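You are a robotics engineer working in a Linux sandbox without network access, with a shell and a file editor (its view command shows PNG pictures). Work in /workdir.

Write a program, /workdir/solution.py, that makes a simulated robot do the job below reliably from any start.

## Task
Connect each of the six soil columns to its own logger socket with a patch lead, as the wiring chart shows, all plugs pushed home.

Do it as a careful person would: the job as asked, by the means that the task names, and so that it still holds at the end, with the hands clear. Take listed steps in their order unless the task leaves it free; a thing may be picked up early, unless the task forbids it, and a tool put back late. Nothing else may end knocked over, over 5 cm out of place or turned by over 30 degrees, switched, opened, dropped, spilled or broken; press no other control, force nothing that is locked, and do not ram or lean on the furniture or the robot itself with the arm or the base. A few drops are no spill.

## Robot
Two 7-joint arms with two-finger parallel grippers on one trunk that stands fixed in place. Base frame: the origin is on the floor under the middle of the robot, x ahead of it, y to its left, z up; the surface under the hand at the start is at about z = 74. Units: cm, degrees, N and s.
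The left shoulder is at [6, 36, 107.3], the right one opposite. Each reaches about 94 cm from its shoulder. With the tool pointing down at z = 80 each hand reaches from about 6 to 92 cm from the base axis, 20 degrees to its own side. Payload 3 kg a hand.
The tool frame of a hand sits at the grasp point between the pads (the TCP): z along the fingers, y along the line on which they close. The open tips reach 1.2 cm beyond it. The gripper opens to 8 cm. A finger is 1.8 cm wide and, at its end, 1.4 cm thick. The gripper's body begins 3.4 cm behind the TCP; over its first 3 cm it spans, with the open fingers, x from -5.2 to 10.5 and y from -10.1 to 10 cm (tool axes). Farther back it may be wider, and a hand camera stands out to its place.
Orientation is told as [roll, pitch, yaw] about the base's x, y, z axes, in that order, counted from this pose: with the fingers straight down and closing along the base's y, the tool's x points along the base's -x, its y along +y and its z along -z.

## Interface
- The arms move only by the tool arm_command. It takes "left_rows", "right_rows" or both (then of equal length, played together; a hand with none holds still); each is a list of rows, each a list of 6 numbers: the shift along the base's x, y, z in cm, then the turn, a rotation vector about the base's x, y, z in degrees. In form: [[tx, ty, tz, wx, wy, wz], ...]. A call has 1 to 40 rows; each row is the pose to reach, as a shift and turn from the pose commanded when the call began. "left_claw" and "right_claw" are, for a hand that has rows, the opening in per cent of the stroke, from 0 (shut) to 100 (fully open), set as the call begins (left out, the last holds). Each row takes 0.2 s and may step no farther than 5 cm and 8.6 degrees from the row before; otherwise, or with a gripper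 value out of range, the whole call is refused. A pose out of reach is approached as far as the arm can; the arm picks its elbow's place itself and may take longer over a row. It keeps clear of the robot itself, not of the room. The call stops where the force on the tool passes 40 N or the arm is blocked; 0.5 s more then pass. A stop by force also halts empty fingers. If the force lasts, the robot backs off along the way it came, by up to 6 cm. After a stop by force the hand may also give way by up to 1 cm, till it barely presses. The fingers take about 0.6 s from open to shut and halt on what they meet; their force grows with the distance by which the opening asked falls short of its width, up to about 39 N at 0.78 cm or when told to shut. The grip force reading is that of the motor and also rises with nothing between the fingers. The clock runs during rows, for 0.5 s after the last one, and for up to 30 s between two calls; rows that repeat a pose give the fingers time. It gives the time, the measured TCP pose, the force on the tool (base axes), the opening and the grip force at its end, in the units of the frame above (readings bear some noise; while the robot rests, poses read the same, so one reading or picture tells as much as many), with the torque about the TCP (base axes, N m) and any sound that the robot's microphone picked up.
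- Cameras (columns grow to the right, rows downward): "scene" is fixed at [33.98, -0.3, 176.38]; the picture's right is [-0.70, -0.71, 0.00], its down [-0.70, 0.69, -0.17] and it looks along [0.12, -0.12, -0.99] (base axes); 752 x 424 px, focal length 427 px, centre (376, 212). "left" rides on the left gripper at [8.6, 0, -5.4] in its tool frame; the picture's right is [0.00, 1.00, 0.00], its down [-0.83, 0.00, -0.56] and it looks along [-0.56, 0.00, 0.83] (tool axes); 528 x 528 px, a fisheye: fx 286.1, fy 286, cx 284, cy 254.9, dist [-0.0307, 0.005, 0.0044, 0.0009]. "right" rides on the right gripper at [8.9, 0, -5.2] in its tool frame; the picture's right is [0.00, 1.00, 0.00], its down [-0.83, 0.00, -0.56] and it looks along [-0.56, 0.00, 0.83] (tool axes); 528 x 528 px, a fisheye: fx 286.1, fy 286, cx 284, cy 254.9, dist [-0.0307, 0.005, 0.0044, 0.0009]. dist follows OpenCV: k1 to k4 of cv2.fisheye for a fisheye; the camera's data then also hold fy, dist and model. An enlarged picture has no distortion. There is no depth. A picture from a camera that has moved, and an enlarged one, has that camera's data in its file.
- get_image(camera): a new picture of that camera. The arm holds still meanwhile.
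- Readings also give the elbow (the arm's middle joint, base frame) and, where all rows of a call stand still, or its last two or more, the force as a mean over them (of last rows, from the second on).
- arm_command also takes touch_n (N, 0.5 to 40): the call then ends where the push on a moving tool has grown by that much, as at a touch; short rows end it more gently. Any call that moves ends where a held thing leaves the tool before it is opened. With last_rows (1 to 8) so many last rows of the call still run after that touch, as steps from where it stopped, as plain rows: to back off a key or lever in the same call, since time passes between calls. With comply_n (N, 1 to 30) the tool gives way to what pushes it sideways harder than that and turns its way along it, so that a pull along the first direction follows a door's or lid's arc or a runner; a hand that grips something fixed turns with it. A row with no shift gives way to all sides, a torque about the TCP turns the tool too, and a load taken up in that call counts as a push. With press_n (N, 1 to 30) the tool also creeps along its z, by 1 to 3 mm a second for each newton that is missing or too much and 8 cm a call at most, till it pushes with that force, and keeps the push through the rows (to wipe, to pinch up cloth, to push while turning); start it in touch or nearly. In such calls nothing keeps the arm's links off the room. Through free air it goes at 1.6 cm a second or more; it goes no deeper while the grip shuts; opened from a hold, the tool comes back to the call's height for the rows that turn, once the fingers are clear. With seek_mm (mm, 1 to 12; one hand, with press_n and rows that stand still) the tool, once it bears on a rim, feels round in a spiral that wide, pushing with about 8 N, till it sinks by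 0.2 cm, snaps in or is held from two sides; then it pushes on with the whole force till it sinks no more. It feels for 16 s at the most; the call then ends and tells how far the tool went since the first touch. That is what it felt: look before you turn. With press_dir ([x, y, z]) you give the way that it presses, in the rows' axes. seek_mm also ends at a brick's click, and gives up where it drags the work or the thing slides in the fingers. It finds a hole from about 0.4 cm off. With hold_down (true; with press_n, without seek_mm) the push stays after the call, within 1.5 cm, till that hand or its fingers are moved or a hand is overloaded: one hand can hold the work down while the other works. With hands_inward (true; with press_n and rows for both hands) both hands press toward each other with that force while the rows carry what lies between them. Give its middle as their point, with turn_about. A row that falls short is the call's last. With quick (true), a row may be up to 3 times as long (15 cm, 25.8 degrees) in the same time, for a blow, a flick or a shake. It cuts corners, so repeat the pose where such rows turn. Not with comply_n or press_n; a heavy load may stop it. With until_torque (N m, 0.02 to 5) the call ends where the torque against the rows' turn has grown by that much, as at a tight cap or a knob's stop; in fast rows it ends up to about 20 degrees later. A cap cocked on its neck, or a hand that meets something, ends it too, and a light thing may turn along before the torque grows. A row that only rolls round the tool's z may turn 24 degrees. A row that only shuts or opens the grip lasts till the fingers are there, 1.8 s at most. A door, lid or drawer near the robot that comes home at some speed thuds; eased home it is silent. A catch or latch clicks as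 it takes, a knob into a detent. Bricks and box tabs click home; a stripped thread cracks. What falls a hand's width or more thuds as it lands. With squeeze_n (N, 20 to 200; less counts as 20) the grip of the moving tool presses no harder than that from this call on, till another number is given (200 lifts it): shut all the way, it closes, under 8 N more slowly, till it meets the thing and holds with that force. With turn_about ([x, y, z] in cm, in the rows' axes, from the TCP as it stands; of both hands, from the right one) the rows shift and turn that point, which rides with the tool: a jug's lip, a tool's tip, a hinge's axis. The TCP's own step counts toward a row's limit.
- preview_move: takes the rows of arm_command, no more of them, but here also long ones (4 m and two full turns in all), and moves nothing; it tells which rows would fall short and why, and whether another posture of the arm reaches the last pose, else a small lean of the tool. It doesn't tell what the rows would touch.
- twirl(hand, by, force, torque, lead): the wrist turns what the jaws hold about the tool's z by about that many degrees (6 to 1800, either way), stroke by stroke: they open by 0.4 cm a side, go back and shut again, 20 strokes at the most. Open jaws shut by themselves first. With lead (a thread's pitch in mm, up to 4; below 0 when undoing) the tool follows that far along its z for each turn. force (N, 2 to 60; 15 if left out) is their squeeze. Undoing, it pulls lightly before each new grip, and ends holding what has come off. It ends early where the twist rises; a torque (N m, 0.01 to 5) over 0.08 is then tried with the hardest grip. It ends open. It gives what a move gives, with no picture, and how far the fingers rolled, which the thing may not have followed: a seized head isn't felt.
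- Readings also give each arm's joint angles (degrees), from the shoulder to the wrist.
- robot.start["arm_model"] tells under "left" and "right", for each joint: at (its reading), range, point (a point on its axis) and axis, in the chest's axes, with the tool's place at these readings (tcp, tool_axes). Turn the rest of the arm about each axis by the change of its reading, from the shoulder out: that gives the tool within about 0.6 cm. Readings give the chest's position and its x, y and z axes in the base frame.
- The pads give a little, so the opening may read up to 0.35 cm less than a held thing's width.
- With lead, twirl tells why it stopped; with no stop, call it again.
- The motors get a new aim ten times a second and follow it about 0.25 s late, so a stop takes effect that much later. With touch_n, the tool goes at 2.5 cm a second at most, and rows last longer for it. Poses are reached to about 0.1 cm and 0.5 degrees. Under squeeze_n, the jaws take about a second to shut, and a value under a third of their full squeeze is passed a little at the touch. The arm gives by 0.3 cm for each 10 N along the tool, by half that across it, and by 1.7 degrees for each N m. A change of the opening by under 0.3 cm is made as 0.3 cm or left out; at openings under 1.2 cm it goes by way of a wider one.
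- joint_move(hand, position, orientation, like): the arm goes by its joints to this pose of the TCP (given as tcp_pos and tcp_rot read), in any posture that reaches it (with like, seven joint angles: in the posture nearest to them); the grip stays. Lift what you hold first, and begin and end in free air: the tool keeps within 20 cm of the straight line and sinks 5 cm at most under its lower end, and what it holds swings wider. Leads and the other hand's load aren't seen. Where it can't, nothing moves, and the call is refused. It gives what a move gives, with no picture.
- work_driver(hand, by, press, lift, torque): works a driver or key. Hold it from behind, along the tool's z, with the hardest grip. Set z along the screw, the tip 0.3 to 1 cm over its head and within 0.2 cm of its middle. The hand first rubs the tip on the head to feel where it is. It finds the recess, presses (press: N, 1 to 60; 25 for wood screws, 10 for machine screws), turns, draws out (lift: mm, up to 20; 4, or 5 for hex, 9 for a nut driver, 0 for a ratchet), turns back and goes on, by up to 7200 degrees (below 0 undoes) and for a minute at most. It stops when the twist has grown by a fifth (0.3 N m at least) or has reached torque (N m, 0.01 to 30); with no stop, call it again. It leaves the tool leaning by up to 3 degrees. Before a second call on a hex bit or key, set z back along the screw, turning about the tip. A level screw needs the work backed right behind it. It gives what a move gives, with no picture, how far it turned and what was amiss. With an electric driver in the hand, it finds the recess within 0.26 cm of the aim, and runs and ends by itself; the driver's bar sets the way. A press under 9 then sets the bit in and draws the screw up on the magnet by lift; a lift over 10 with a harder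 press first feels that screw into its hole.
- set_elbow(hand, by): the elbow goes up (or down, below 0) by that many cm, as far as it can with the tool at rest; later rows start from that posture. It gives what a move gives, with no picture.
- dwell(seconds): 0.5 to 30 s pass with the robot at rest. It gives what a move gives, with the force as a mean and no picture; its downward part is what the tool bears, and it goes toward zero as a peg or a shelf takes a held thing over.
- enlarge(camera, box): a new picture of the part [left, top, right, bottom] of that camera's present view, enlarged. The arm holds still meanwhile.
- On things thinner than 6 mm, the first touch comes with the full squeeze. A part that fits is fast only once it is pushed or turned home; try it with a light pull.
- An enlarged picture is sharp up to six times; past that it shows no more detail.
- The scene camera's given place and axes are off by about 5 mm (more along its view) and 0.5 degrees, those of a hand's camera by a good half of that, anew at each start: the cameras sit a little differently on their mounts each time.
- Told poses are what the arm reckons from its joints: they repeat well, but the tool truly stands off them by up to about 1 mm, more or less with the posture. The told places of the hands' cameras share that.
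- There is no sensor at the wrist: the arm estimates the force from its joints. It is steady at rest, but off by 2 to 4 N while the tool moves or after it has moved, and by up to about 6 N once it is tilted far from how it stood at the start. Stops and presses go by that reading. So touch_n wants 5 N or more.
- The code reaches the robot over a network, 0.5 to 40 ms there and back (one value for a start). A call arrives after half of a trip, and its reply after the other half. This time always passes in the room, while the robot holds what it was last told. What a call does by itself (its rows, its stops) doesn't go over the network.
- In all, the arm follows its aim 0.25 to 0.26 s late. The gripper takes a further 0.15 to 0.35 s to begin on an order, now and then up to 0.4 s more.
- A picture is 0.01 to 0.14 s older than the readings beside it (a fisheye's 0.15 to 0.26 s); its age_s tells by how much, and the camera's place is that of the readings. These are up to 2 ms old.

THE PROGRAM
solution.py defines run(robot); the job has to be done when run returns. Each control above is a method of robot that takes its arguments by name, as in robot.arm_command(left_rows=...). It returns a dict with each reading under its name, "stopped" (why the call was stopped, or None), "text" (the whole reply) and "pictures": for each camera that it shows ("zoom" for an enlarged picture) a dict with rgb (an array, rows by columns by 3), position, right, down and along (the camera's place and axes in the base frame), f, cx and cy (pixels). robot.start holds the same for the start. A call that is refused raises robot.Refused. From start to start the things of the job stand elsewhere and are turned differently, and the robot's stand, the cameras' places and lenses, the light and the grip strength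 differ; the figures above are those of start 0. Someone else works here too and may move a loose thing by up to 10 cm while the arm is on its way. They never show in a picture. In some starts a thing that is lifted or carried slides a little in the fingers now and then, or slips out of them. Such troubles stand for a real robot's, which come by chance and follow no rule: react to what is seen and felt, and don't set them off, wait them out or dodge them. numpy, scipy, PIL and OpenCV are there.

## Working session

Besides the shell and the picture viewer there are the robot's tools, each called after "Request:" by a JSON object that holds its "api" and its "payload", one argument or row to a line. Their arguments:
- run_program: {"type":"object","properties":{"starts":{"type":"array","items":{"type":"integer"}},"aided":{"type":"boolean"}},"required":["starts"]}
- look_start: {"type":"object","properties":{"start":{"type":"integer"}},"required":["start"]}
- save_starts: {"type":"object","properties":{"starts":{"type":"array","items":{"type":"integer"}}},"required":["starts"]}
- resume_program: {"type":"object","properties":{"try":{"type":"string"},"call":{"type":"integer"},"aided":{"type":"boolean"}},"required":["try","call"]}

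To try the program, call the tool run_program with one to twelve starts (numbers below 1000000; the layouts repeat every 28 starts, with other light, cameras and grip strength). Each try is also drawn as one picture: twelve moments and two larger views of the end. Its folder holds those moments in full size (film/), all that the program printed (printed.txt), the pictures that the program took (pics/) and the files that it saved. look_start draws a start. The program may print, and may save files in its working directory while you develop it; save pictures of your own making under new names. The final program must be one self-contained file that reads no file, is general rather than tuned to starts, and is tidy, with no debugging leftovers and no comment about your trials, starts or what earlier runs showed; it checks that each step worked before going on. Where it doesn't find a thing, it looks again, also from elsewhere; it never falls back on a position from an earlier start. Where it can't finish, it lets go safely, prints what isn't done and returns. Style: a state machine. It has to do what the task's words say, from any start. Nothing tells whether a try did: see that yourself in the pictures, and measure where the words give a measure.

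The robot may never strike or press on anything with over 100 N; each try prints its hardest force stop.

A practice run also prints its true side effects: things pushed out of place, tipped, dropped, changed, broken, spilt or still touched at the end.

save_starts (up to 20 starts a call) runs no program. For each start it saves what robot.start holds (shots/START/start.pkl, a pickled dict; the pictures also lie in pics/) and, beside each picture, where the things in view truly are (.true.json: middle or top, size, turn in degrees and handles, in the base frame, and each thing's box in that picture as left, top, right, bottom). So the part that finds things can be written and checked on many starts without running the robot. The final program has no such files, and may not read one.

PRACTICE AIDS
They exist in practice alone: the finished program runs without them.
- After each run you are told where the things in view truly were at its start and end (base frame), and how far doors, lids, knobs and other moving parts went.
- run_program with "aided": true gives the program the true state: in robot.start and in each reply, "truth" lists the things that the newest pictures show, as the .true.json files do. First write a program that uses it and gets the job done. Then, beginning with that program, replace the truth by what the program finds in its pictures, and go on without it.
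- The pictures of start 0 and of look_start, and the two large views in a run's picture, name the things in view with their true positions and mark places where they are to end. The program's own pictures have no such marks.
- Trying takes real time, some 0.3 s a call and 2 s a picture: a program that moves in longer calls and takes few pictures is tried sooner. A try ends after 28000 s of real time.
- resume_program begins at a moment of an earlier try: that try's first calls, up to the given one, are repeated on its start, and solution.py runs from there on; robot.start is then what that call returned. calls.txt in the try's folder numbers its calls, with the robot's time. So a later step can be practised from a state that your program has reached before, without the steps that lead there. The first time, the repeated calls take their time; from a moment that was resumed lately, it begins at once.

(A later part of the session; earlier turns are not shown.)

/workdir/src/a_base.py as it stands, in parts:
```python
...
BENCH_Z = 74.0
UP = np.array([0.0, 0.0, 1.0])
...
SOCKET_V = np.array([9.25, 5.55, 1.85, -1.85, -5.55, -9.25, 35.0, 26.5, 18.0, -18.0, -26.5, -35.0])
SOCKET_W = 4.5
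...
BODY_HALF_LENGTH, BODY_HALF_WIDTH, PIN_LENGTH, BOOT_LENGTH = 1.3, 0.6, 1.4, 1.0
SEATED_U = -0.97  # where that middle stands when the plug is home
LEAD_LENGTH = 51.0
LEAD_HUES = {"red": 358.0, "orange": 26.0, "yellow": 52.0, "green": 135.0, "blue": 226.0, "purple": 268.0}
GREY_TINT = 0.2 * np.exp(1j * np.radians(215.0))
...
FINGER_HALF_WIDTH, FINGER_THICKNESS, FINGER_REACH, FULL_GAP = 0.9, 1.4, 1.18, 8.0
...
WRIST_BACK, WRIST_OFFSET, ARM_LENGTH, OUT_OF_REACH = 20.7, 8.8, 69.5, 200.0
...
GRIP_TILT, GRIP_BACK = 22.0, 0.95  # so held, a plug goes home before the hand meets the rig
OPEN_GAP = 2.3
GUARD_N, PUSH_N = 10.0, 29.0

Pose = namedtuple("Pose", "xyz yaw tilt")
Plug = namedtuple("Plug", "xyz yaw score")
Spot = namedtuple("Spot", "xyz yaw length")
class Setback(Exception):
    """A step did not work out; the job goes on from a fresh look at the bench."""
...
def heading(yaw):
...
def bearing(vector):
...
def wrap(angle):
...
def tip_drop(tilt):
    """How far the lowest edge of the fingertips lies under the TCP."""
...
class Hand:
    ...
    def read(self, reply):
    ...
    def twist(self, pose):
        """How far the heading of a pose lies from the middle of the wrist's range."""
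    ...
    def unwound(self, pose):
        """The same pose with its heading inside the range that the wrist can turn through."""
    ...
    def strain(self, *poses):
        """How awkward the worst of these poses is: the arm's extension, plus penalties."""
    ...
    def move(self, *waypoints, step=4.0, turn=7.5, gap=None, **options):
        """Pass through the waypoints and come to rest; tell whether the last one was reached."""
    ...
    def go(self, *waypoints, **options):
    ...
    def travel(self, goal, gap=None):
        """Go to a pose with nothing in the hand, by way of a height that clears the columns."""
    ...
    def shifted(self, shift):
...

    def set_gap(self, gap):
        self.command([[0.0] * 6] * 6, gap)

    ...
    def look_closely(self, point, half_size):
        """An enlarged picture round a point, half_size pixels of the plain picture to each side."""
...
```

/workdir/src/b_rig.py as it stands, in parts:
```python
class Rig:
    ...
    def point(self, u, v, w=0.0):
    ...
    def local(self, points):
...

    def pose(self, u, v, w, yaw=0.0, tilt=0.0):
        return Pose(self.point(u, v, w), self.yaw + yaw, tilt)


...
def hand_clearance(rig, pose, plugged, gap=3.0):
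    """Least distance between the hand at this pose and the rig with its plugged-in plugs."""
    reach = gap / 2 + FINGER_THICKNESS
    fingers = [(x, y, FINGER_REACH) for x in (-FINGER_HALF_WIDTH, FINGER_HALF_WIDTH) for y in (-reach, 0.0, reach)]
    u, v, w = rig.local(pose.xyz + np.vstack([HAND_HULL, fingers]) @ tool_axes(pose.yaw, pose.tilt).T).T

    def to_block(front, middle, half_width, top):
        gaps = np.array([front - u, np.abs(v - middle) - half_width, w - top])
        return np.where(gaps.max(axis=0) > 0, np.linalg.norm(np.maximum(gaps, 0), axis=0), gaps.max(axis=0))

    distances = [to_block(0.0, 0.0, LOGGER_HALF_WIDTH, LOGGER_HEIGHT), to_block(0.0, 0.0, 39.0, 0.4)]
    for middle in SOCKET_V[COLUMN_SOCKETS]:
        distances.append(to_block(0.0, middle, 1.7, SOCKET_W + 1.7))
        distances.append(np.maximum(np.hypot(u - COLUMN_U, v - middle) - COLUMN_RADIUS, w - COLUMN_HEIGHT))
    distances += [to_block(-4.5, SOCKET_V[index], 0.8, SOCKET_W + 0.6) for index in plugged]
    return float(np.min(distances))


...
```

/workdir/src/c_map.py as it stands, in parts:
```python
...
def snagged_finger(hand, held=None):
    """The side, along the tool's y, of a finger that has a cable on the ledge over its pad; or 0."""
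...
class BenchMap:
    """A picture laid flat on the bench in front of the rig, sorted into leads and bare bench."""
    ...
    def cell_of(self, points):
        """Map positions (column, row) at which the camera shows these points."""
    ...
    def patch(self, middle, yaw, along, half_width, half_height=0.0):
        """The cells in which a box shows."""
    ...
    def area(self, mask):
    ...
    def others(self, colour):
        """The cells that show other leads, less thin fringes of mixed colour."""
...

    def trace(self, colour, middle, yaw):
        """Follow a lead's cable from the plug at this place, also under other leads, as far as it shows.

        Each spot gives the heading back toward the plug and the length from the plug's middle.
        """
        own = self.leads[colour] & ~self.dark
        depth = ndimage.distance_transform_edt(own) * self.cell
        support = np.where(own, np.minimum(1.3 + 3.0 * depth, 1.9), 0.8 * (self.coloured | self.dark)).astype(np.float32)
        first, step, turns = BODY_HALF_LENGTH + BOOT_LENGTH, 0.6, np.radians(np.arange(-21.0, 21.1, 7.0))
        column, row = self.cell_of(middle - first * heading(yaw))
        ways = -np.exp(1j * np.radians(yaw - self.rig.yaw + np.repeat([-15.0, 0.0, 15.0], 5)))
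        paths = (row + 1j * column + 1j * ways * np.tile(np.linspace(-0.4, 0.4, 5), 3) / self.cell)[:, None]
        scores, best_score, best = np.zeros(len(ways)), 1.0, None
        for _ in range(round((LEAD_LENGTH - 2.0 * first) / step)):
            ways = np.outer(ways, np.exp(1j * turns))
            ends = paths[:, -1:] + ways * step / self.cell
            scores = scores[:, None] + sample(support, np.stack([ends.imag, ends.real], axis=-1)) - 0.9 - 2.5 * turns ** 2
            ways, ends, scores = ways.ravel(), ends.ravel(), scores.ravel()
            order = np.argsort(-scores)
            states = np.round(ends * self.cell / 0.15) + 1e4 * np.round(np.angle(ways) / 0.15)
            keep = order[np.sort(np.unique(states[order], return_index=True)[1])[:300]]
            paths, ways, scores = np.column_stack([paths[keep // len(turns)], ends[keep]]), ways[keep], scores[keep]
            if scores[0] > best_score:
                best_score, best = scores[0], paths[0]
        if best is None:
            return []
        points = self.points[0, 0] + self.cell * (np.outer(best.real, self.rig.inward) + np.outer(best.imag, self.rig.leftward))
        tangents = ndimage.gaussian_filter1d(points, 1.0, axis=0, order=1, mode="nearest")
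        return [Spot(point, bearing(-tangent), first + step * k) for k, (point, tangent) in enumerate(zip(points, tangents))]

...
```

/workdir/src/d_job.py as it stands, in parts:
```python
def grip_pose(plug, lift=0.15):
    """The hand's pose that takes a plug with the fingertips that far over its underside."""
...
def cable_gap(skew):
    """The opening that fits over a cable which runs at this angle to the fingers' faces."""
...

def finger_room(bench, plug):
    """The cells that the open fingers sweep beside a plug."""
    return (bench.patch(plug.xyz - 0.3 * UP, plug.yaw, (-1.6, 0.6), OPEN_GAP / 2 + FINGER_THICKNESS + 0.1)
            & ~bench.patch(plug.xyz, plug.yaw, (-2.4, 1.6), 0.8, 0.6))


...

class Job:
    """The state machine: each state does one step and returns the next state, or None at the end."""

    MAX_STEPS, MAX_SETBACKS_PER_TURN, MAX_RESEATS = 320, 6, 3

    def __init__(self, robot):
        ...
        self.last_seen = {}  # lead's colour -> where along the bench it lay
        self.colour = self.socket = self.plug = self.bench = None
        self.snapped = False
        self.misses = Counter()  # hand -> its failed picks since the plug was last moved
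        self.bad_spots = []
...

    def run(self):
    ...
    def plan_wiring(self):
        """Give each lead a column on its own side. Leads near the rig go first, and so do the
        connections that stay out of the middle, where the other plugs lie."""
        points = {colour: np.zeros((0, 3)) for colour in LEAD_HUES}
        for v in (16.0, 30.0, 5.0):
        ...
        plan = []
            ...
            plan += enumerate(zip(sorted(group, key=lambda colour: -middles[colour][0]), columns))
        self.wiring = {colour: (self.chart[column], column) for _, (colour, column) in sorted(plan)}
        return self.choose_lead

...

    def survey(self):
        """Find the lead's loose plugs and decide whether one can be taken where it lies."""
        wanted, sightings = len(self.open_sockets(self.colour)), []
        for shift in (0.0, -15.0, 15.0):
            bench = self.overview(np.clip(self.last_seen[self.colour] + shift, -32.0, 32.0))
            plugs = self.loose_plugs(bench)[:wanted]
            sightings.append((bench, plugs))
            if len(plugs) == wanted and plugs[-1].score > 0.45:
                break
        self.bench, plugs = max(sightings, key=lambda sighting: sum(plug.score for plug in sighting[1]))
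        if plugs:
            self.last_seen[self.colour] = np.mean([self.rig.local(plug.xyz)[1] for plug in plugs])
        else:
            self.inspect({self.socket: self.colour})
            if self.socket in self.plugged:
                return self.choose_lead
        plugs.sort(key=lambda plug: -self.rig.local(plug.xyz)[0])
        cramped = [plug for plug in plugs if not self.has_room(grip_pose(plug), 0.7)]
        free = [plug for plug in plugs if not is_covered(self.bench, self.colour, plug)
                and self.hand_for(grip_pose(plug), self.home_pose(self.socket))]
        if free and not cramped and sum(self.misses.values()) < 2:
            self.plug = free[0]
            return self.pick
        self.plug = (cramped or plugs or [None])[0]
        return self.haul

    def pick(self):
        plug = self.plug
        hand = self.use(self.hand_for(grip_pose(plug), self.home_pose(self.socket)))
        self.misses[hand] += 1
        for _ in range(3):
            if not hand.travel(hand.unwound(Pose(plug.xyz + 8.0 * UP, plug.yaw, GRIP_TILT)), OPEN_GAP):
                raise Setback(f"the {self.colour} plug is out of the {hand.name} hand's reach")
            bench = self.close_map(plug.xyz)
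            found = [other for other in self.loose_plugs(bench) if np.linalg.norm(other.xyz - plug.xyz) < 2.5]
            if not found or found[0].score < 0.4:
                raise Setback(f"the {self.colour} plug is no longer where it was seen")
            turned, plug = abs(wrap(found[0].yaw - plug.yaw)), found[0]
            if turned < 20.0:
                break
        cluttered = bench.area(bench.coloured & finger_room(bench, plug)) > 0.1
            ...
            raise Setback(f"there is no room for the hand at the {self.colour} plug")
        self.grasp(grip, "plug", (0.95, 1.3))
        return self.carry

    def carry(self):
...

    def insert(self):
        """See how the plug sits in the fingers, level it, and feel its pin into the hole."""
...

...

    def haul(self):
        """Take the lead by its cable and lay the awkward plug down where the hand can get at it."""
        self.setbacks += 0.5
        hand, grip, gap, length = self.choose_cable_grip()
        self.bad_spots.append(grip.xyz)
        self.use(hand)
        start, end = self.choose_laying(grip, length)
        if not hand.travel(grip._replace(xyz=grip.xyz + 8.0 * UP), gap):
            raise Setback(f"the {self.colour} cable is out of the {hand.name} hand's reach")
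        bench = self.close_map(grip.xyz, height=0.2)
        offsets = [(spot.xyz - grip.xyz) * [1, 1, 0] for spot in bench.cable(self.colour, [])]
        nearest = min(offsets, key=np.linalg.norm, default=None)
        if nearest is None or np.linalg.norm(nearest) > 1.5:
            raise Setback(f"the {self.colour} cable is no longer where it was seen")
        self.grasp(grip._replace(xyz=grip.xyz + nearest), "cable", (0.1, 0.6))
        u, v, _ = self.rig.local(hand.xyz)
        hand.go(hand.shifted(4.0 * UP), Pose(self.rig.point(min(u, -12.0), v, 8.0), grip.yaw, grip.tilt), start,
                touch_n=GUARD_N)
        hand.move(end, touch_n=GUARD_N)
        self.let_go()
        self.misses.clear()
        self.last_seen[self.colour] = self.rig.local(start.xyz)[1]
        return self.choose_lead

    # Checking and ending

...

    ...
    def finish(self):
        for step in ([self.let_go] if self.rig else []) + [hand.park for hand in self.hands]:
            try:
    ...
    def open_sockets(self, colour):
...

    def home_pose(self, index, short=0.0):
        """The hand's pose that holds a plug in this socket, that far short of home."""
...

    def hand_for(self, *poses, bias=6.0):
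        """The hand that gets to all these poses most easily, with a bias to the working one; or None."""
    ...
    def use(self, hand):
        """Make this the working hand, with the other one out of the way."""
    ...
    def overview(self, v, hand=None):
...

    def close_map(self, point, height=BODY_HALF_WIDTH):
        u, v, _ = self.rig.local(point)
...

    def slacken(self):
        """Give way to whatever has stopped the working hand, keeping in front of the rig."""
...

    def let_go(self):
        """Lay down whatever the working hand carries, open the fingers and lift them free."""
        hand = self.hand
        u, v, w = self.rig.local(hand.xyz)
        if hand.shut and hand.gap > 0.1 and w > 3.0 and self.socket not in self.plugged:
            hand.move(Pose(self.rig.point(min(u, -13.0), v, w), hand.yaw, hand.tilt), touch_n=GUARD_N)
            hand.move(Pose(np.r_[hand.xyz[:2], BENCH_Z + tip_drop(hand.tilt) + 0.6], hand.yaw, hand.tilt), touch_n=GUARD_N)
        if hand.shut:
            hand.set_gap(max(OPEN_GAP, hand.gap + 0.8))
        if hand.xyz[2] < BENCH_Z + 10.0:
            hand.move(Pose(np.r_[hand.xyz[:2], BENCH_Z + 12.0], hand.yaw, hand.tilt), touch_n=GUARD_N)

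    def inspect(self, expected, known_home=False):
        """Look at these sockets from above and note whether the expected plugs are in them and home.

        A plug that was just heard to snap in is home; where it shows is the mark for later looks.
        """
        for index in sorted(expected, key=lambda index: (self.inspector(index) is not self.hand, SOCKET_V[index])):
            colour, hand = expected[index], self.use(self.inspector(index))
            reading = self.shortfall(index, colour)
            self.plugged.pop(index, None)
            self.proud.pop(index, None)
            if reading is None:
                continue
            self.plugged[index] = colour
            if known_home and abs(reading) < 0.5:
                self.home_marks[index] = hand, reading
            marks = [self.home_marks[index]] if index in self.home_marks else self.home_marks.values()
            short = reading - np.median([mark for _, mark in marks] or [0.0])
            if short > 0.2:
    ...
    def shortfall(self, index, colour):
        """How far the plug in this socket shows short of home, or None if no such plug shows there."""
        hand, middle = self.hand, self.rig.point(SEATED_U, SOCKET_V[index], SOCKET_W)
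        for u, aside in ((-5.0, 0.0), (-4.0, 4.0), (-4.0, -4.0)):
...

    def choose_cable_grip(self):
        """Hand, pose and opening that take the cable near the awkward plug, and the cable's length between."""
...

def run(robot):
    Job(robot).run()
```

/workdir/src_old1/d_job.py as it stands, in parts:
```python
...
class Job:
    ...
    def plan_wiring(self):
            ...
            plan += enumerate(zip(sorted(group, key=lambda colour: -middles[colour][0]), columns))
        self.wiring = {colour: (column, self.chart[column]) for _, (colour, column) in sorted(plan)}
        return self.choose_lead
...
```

View /workdir/v/a.png

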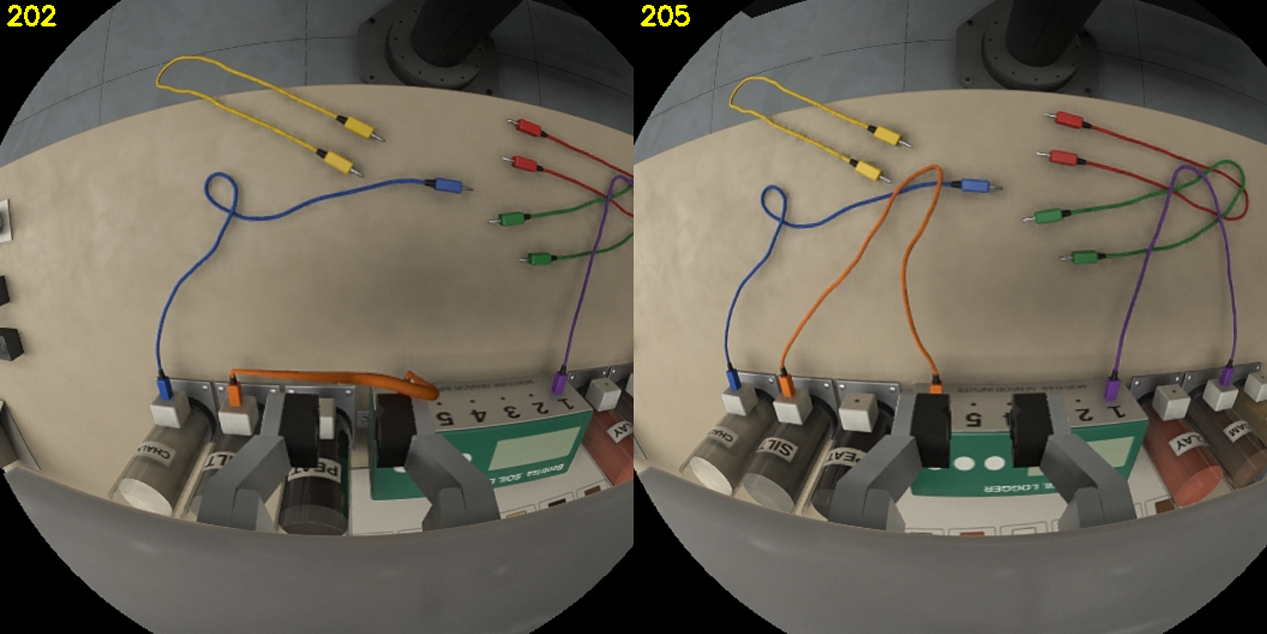

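```bash
cd /workdir && python3 - <<'E'
def sub(s,old,new):
    assert s.count(old)==1,(s.count(old),old)
    return s.replace(old,new)
def between(s,a,b,new):
    i=s.index(a); j=s.index(b,i); return s[:i]+new+s[j:]

s=open('src/a_base.py').read()
s=sub(s,'LEAD_LENGTH = 51.0\n','LEAD_LENGTH, LEG_LENGTH = 51.0, 24.0  # a lead is springy and keeps a bend between two straight legs\n')
s=sub(s,'OPEN_GAP = 2.3\n','OPEN_GAP = 2.3\nRELEASE_HEIGHT = 1.4  # of the fingertips, which then open over whatever lies on the bench\n')
s=sub(s,'''    def set_gap(self, gap):
''','''    def hover(self, height):
        """Go up or down, as far as nothing resists, till the fingertips are that far over the bench."""
        rise = BENCH_Z + height + tip_drop(self.tilt) - self.xyz[2]
        if abs(rise) > 0.3:
            self.move(self.shifted(rise * UP), touch_n=GUARD_N)

    def set_gap(self, gap):
''')
open('src/a_base.py','w').write(s)

s=open('src/b_rig.py').read()
s=sub(s,'''    reach = gap / 2 + FINGER_THICKNESS
    fingers = [(x, y, FINGER_REACH) for x in (-FINGER_HALF_WIDTH, FINGER_HALF_WIDTH) for y in (-reach, 0.0, reach)]
''','''    fingers = [(x, y, z) for x in (-FINGER_HALF_WIDTH, FINGER_HALF_WIDTH)
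               for thickness, z in ((FINGER_THICKNESS, FINGER_REACH), (2.6, -2.5))
               for y in np.linspace(-1.0, 1.0, 11) * (gap / 2 + thickness)]
''')
s=sub(s,'to_block(-4.5, SOCKET_V[index], 0.8, SOCKET_W + 0.6)','to_block(-3.5, SOCKET_V[index], 0.7, SOCKET_W + 0.6)')
s=sub(s,'''    def pose(self, u, v, w''','''    def flat(self, point):
        """A point's place on the bench as the complex number u + iv."""
        return complex(*self.local(point)[:2])

    def seated_plug(self, index, short=0.0):
        return Plug(self.point(SEATED_U - short, SOCKET_V[index], SOCKET_W), self.yaw, 1.0)

    def pose(self, u, v, w''')
open('src/b_rig.py','w').write(s)

s=open('src/c_map.py').read()
s=sub(s,'''    def trace(self, colour, middle, yaw):
        """Follow a lead's cable from the plug at this place, also under other leads, as far as it shows.
''','''    def clearance(self, mask, places):
        """Distance from places (u + iv) to the nearest cell of a mask or the end of the map."""
        distances = ndimage.distance_transform_edt(np.pad(self.seen & ~mask, 1)) * self.cell
        cells = (places - complex(*self.corner)) / self.cell
        return ndimage.map_coordinates(distances, [cells.real + 1.0, cells.imag + 1.0], order=1)

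    def trace(self, colour, plug):
        """Follow a lead's cable from one of its plugs, also under other leads, as far as it shows.
''')
s=sub(s,'self.cell_of(middle - first * heading(yaw))','self.cell_of(plug.xyz - first * heading(plug.yaw))')
s=sub(s,'np.radians(yaw - self.rig.yaw + np.repeat','np.radians(plug.yaw - self.rig.yaw + np.repeat')
open('src/c_map.py','w').write(s)

s=open('src/d_job.py').read()
s=between(s,'def finger_room','class Job:','''def finger_room(bench, plug, aside):
    """The cells that the open fingers sweep beside a plug, with the hand that far to its left."""
    middle = plug.xyz + aside * heading(plug.yaw + 90.0) - 0.3 * UP
    return (bench.patch(middle, plug.yaw, (-1.7, 0.5), OPEN_GAP / 2 + FINGER_THICKNESS + 0.1)
            & ~bench.patch(plug.xyz, plug.yaw, (-2.4, 1.6), 0.8, 0.6))


def best_aside(bench, plug):
    """How far to a plug's left the hand goes down so that the fingers keep off other things."""
    def trouble(aside):
        room = finger_room(bench, plug, aside)
        return 4.0 * bench.area(room & bench.bodies) + bench.area(room & bench.coloured) + 0.2 * abs(aside)

    return min((0.0, -0.35, 0.35), key=trouble)


def is_covered(bench, colour, plug):
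    """Whether another lead lies over the plug's rear, or some other plug lies where a finger has to go."""
    over = bench.others(colour) & bench.patch(plug.xyz, plug.yaw, (-1.4, 0.5), 0.4, 0.3)
    return bench.area(over) > 0.2 or bench.area(bench.bodies & finger_room(bench, plug, best_aside(bench, plug))) > 0.3


''')
s=sub(s,'''        self.colour = self.socket = self.plug = self.bench = None
''','''        self.colour = self.socket = self.plug = self.bench = None
        self.loose = []  # the present lead's plugs that lie on the bench
''')
s=sub(s,'''        """Give each lead a column on its own side. Leads near the rig go first, and so do the
        connections that stay out of the middle, where the other plugs lie."""''','''        """Give each lead a column on its own side. Leads near the rig go first, and so do the
        connections that stay out of the middle, where the other plugs lie. The column's end comes
        before the logger's: the lead then swings about its bend and its other plug stays put."""''')
s=sub(s,'{colour: (self.chart[column], column) for','{colour: (column, self.chart[column]) for')
s=between(s,'    def survey(self):','    def insert(self):','''    def survey(self):
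        """Find the lead's loose plugs and decide whether one can be taken where it lies."""
        wanted, last, sightings = len(self.open_sockets(self.colour)), self.last_seen[self.colour], []
        for v in last - np.copysign(1.0, last) * np.array([0.0, 15.0, -15.0, 35.0]):
            bench = self.overview(np.clip(v, -32.0, 32.0))
            plugs = self.loose_plugs(bench)[:wanted]
            sightings.append((bench, plugs))
            if len(plugs) == wanted and plugs[-1].score > 0.5 - 0.07 * len(sightings):
                break
        self.bench, self.loose = max(sightings, key=lambda sighting: sum(plug.score for plug in sighting[1]))
        if self.loose:
            self.last_seen[self.colour] = np.mean([self.rig.flat(plug.xyz).imag for plug in self.loose])
        else:
            self.inspect({self.socket: self.colour})
            if self.socket in self.plugged:
                return self.choose_lead
        self.loose.sort(key=lambda plug: -self.rig.flat(plug.xyz).real)
        free = [plug for plug in self.loose if self.has_room(grip_pose(plug), 0.5)
                and not is_covered(self.bench, self.colour, plug) and self.hand_for(grip_pose(plug), self.home_pose(self.socket))]
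        misses = sum(self.misses.values())
        if free and misses < 2 and (self.bad_spots or not self.hugs_rig()):
            self.plug = free[misses % len(free)]
            return self.pick
        return self.haul

    def pick(self):
        plug = self.plug
        hand = self.use(self.hand_for(grip_pose(plug), self.home_pose(self.socket)))
        self.misses[hand] += 1
        for _ in range(3):
            if not hand.travel(hand.unwound(Pose(plug.xyz + 8.0 * UP, plug.yaw, GRIP_TILT)), OPEN_GAP):
                raise Setback(f"the {self.colour} plug is out of the {hand.name} hand's reach")
            bench = self.close_map(plug.xyz, 5.0)
            found = [other for other in self.loose_plugs(bench) if np.linalg.norm(other.xyz - plug.xyz) < 2.5]
            if not found or found[0].score < 0.4:
                raise Setback(f"the {self.colour} plug is no longer where it was seen")
            turned, plug = abs(wrap(found[0].yaw - plug.yaw)), found[0]
            if turned < 20.0:
                break
        aside = best_aside(bench, plug)
        grip = grip_pose(plug, 0.48 if bench.area(bench.coloured & finger_room(bench, plug, aside)) > 0.1 else 0.15)
        self.grasp(Pose(grip.xyz + aside * heading(plug.yaw + 90.0), hand.yaw + wrap(plug.yaw - hand.yaw), GRIP_TILT),
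                   "plug", (0.95, 1.3))
        self.draw_out(plug.yaw, GRIP_BACK)
        hand.hover(4.5)
        if snagged_finger(hand, held=self.colour):
            raise Setback(f"another lead has come up with the {self.colour} plug")
        return self.carry

    def carry(self):
        hand, rig, goal = self.hand, self.rig, SOCKET_V[self.socket]
        u, v, _ = rig.local(hand.xyz)
        hand.go(Pose(rig.point(min(u, -12.0), v, 11.0), hand.yaw, GRIP_TILT), rig.pose(-11.0, goal, 11.0, tilt=GRIP_TILT),
                rig.pose(-7.5, goal, 9.5, tilt=GRIP_TILT), touch_n=GUARD_N)
        return self.insert

''')
s=sub(s,'''        self.grasp(grip, "plug", (0.95, 1.3))
        return self.push_home
''','''        self.grasp(grip, "seated plug", (0.95, 1.75))
        return self.push_home
''')
s=between(s,'    def haul(self):','    # Checking and ending','''    def haul(self):
        """Take the lead by its cable and lay an awkward plug down where the hand can get at it."""
        self.setbacks += 0.5
        hand, grip, gap, spot = self.choose_cable_grip()
        self.bad_spots.append(spot.xyz)
        self.use(hand)
        start, end = self.choose_laying(grip, spot)
        place = self.locate_cable(grip, gap, spot)
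        self.grasp(grip._replace(xyz=np.r_[place[:2], max(BENCH_Z + 0.03, place[2] - 0.75) + tip_drop(grip.tilt)]),
                   "cable", (0.1, 0.6))
        if spot.length < 10.0:
            self.draw_out(spot.yaw, spot.length)
        u, v, _ = self.rig.local(hand.xyz)
        hand.go(hand.shifted(4.0 * UP), Pose(self.rig.point(min(u, -12.0), v, 8.0), grip.yaw, grip.tilt), start,
                touch_n=GUARD_N)
        self.last_seen[self.colour] = self.rig.flat(start.xyz).imag
        self.bad_spots.append(start.xyz)
        self.misses.clear()
        hand.move(end, touch_n=GUARD_N)
        self.slacken()
        self.let_go()
        return self.choose_lead

''')
s=sub(s,'([self.let_go] if self.rig else [])','([self.let_go] if self.wiring else [])')
s=between(s,'    def home_pose(','    def hand_for(','''    def hugs_rig(self):
        """Whether the present lead is all loose and lies too close to the rig for the hand."""
        return not self.tethers() and any(self.rig.flat(plug.xyz).real > -12.0 and not self.has_room(grip_pose(plug), 0.5)
                                          for plug in self.loose)

    def home_pose(self, index, short=0.0):
        """The hand's pose that holds a plug in this socket, that far short of home."""
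        return grip_pose(self.rig.seated_plug(index, short))

    def has_room(self, pose, margin, gap=3.0):
        return hand_clearance(self.rig, pose, self.plugged, gap) > margin

''')
s=between(s,'    def close_map(','    def slacken(','''    def close_map(self, point, reach):
        u, v, _ = self.rig.local(point)
        view = self.hand.look_closely(point, 22.0 * reach)
        return BenchMap(view, self.rig, self.hand.white, (u - reach, min(u + reach, 1.0)), (v - reach, v + reach), 0.05)

    def loose_plugs(self, bench, **options):
        seated = [bench.cell_of(self.rig.seated_plug(index).xyz) for index in self.tethers()]
        return [plug for plug in bench.plugs(self.colour, **options)
                if all(np.linalg.norm(bench.cell_of(plug.xyz) - cell) * bench.cell > 2.0 for cell in seated)]

    def grasp(self, grip, part, widths):
        hand = self.hand
        if self.socket not in self.plugged and not self.has_room(grip, 0.15):
            raise Setback(f"there is no room for the hand at the {self.colour} {part}")
        hand.go(grip._replace(xyz=grip.xyz + 3.0 * UP))
        hand.move(grip, step=0.5, touch_n=7.0)
        if hand.xyz[2] > grip.xyz[2] + 0.35:
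            raise Setback("the fingers met something on the way down")
        hand.set_gap(0.0)
        if not widths[0] < hand.gap < widths[1]:
            raise Setback(f"the fingers closed to {hand.gap} cm, not on the {self.colour} {part} alone")

    def draw_out(self, yaw, length):
        """Pull a plug that is held that far behind its middle back from under any lead that crosses it."""
        hand, bench, length = self.hand, self.bench, length + BODY_HALF_LENGTH + PIN_LENGTH
        ahead = bench.patch(np.r_[hand.xyz[:2], BENCH_Z + BODY_HALF_WIDTH], yaw, (0.5, length), 0.5)
        back = hand.shifted(0.7 * UP - min(length, 9.0) * heading(yaw))
        if bench.area(ahead & bench.others(self.colour)) > 0.1 and self.has_room(back, 0.3):
            hand.go(back, touch_n=GUARD_N)

''')
s=between(s,'    def let_go(self):','    def inspect(self','''    def let_go(self):
        """Lay down whatever the working hand carries and lift the fingers free. They open as wide as
        there is room for, or a springy cable would stay on the ledge over a pad."""
        hand = self.hand
        if hand.shut and self.rig.local(hand.xyz)[2] > 3.5 and self.socket not in self.plugged:
            self.come_down(13.0)
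        elif self.rig.local(hand.xyz)[2] < 3.0:
            hand.hover(RELEASE_HEIGHT)
        for _ in range(4):
            if hand.shut or hand.xyz[2] < BENCH_Z + 10.0:
                hand.set_gap(next((gap for gap in (FULL_GAP, 5.5, 3.5) if self.has_room(hand.pose, 0.1, gap)), OPEN_GAP))
                hand.hover(11.0)
            outward = snagged_finger(hand) * hand.axes[:, 1]
            if not outward.any():
                return
            self.come_down(14.0 + 6.0 * max(outward @ self.rig.inward, 0.0))
            hand.set_gap(FULL_GAP)
            hand.move(hand.shifted(6.0 * outward), touch_n=GUARD_N)
        raise Setback(f"a cable hangs on the {hand.name} hand")

    def come_down(self, distance):
        """Lower the working hand to just over the bench, at least that far in front of the rig."""
        hand = self.hand
        u, v, w = self.rig.local(hand.xyz)
        hand.move(Pose(self.rig.point(np.clip(u, -26.0, -distance), np.clip(v, -38.0, 38.0), w), hand.yaw, hand.tilt),
                  touch_n=GUARD_N)
        hand.hover(RELEASE_HEIGHT)

''')
s=sub(s,'self.hand, self.rig.point(SEATED_U, SOCKET_V[index], SOCKET_W)','self.hand, self.rig.seated_plug(index).xyz')
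s=between(s,'    def choose_cable_grip(self):','def run(robot):','''    def cable_traces(self):
        """The present lead's cable, as spots counted from a loose plug; the trace to prefer comes first."""
        bench, tethers = self.bench, self.tethers()
        plugs = self.loose or ([] if tethers else self.loose_plugs(bench, least_score=0.0)[:2])
        return [bench.trace(self.colour, plug) for plug in plugs] + [
            [Spot(spot.xyz, spot.yaw + 180.0, LEAD_LENGTH - spot.length)
             for spot in bench.trace(self.colour, self.rig.seated_plug(index))[::-1]] for index in tethers]

    def choose_cable_grip(self):
        """Hand, pose and opening that take the cable, and the spot: by the bend to move the whole lead
        off the rig, else close behind the plug. The spot's heading is the one in which the plug will trail."""
        bench, whole, best = self.bench, self.hugs_rig(), (np.inf,)
        for rank, spots in enumerate(self.cable_traces()):
            for spot, clutter in zip(spots, bench.clutter(spots)):
                if not 4.2 < spot.length < 29.0 or self.rig.flat(spot.xyz).real < -30.0:
                    continue
                toll = abs(spot.length - LEAD_LENGTH / 2) if whole else spot.length + 5.0 * rank
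                toll += 15.0 * sum(np.linalg.norm((spot.xyz - bad)[:2]) < 2.0 for bad in self.bad_spots)
                toll += 12.0 * any(spot is last for last in spots[-2:] + spots[:2])
                for skew in (0.0, -20.0, 20.0, -35.0, 35.0):
                    in_way = bench.area((np.abs(clutter @ heading(spot.yaw + skew)) < FINGER_HALF_WIDTH + 0.2) & (
                        np.abs(clutter @ heading(spot.yaw + skew + 90.0)) < cable_gap(skew) / 2 + FINGER_THICKNESS + 0.2))
                    cost = toll + 0.15 * abs(skew) + min(200.0 * in_way, 30.0) + 20.0 * in_way
                    for tilt, flip, hand in product((0.0, 10.0, 18.0), (0.0, 180.0), self.hands):
                        if cost + 0.2 * tilt >= best[0]:
                            break
                        pose = hand.unwound(Pose(np.r_[spot.xyz[:2], BENCH_Z + tip_drop(tilt)], spot.yaw + skew + flip, tilt))
                        total = cost + 0.2 * tilt + 0.3 * (hand.strain(pose) - 50.0) + 0.02 * abs(hand.twist(pose))
                        if total < best[0] and hand.strain(pose) < OUT_OF_REACH and self.has_room(pose, 0.5):
                            by_bend = spot.length > 20.0 and len(self.loose) == 2
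                            trailing = bearing(sum(plug.xyz - spot.xyz for plug in self.loose)) if by_bend else spot.yaw + skew
                            best = total, hand, pose, cable_gap(skew), spot._replace(yaw=trailing, along=spot.yaw)
        if len(best) == 1:
            raise Setback(f"there is no place to take the {self.colour} cable")
        return best[1:]

    def choose_laying(self, grip, spot):
        pass


''')
open('src/d_job.py','w').write(s)
E
```

```text
(no output)
```

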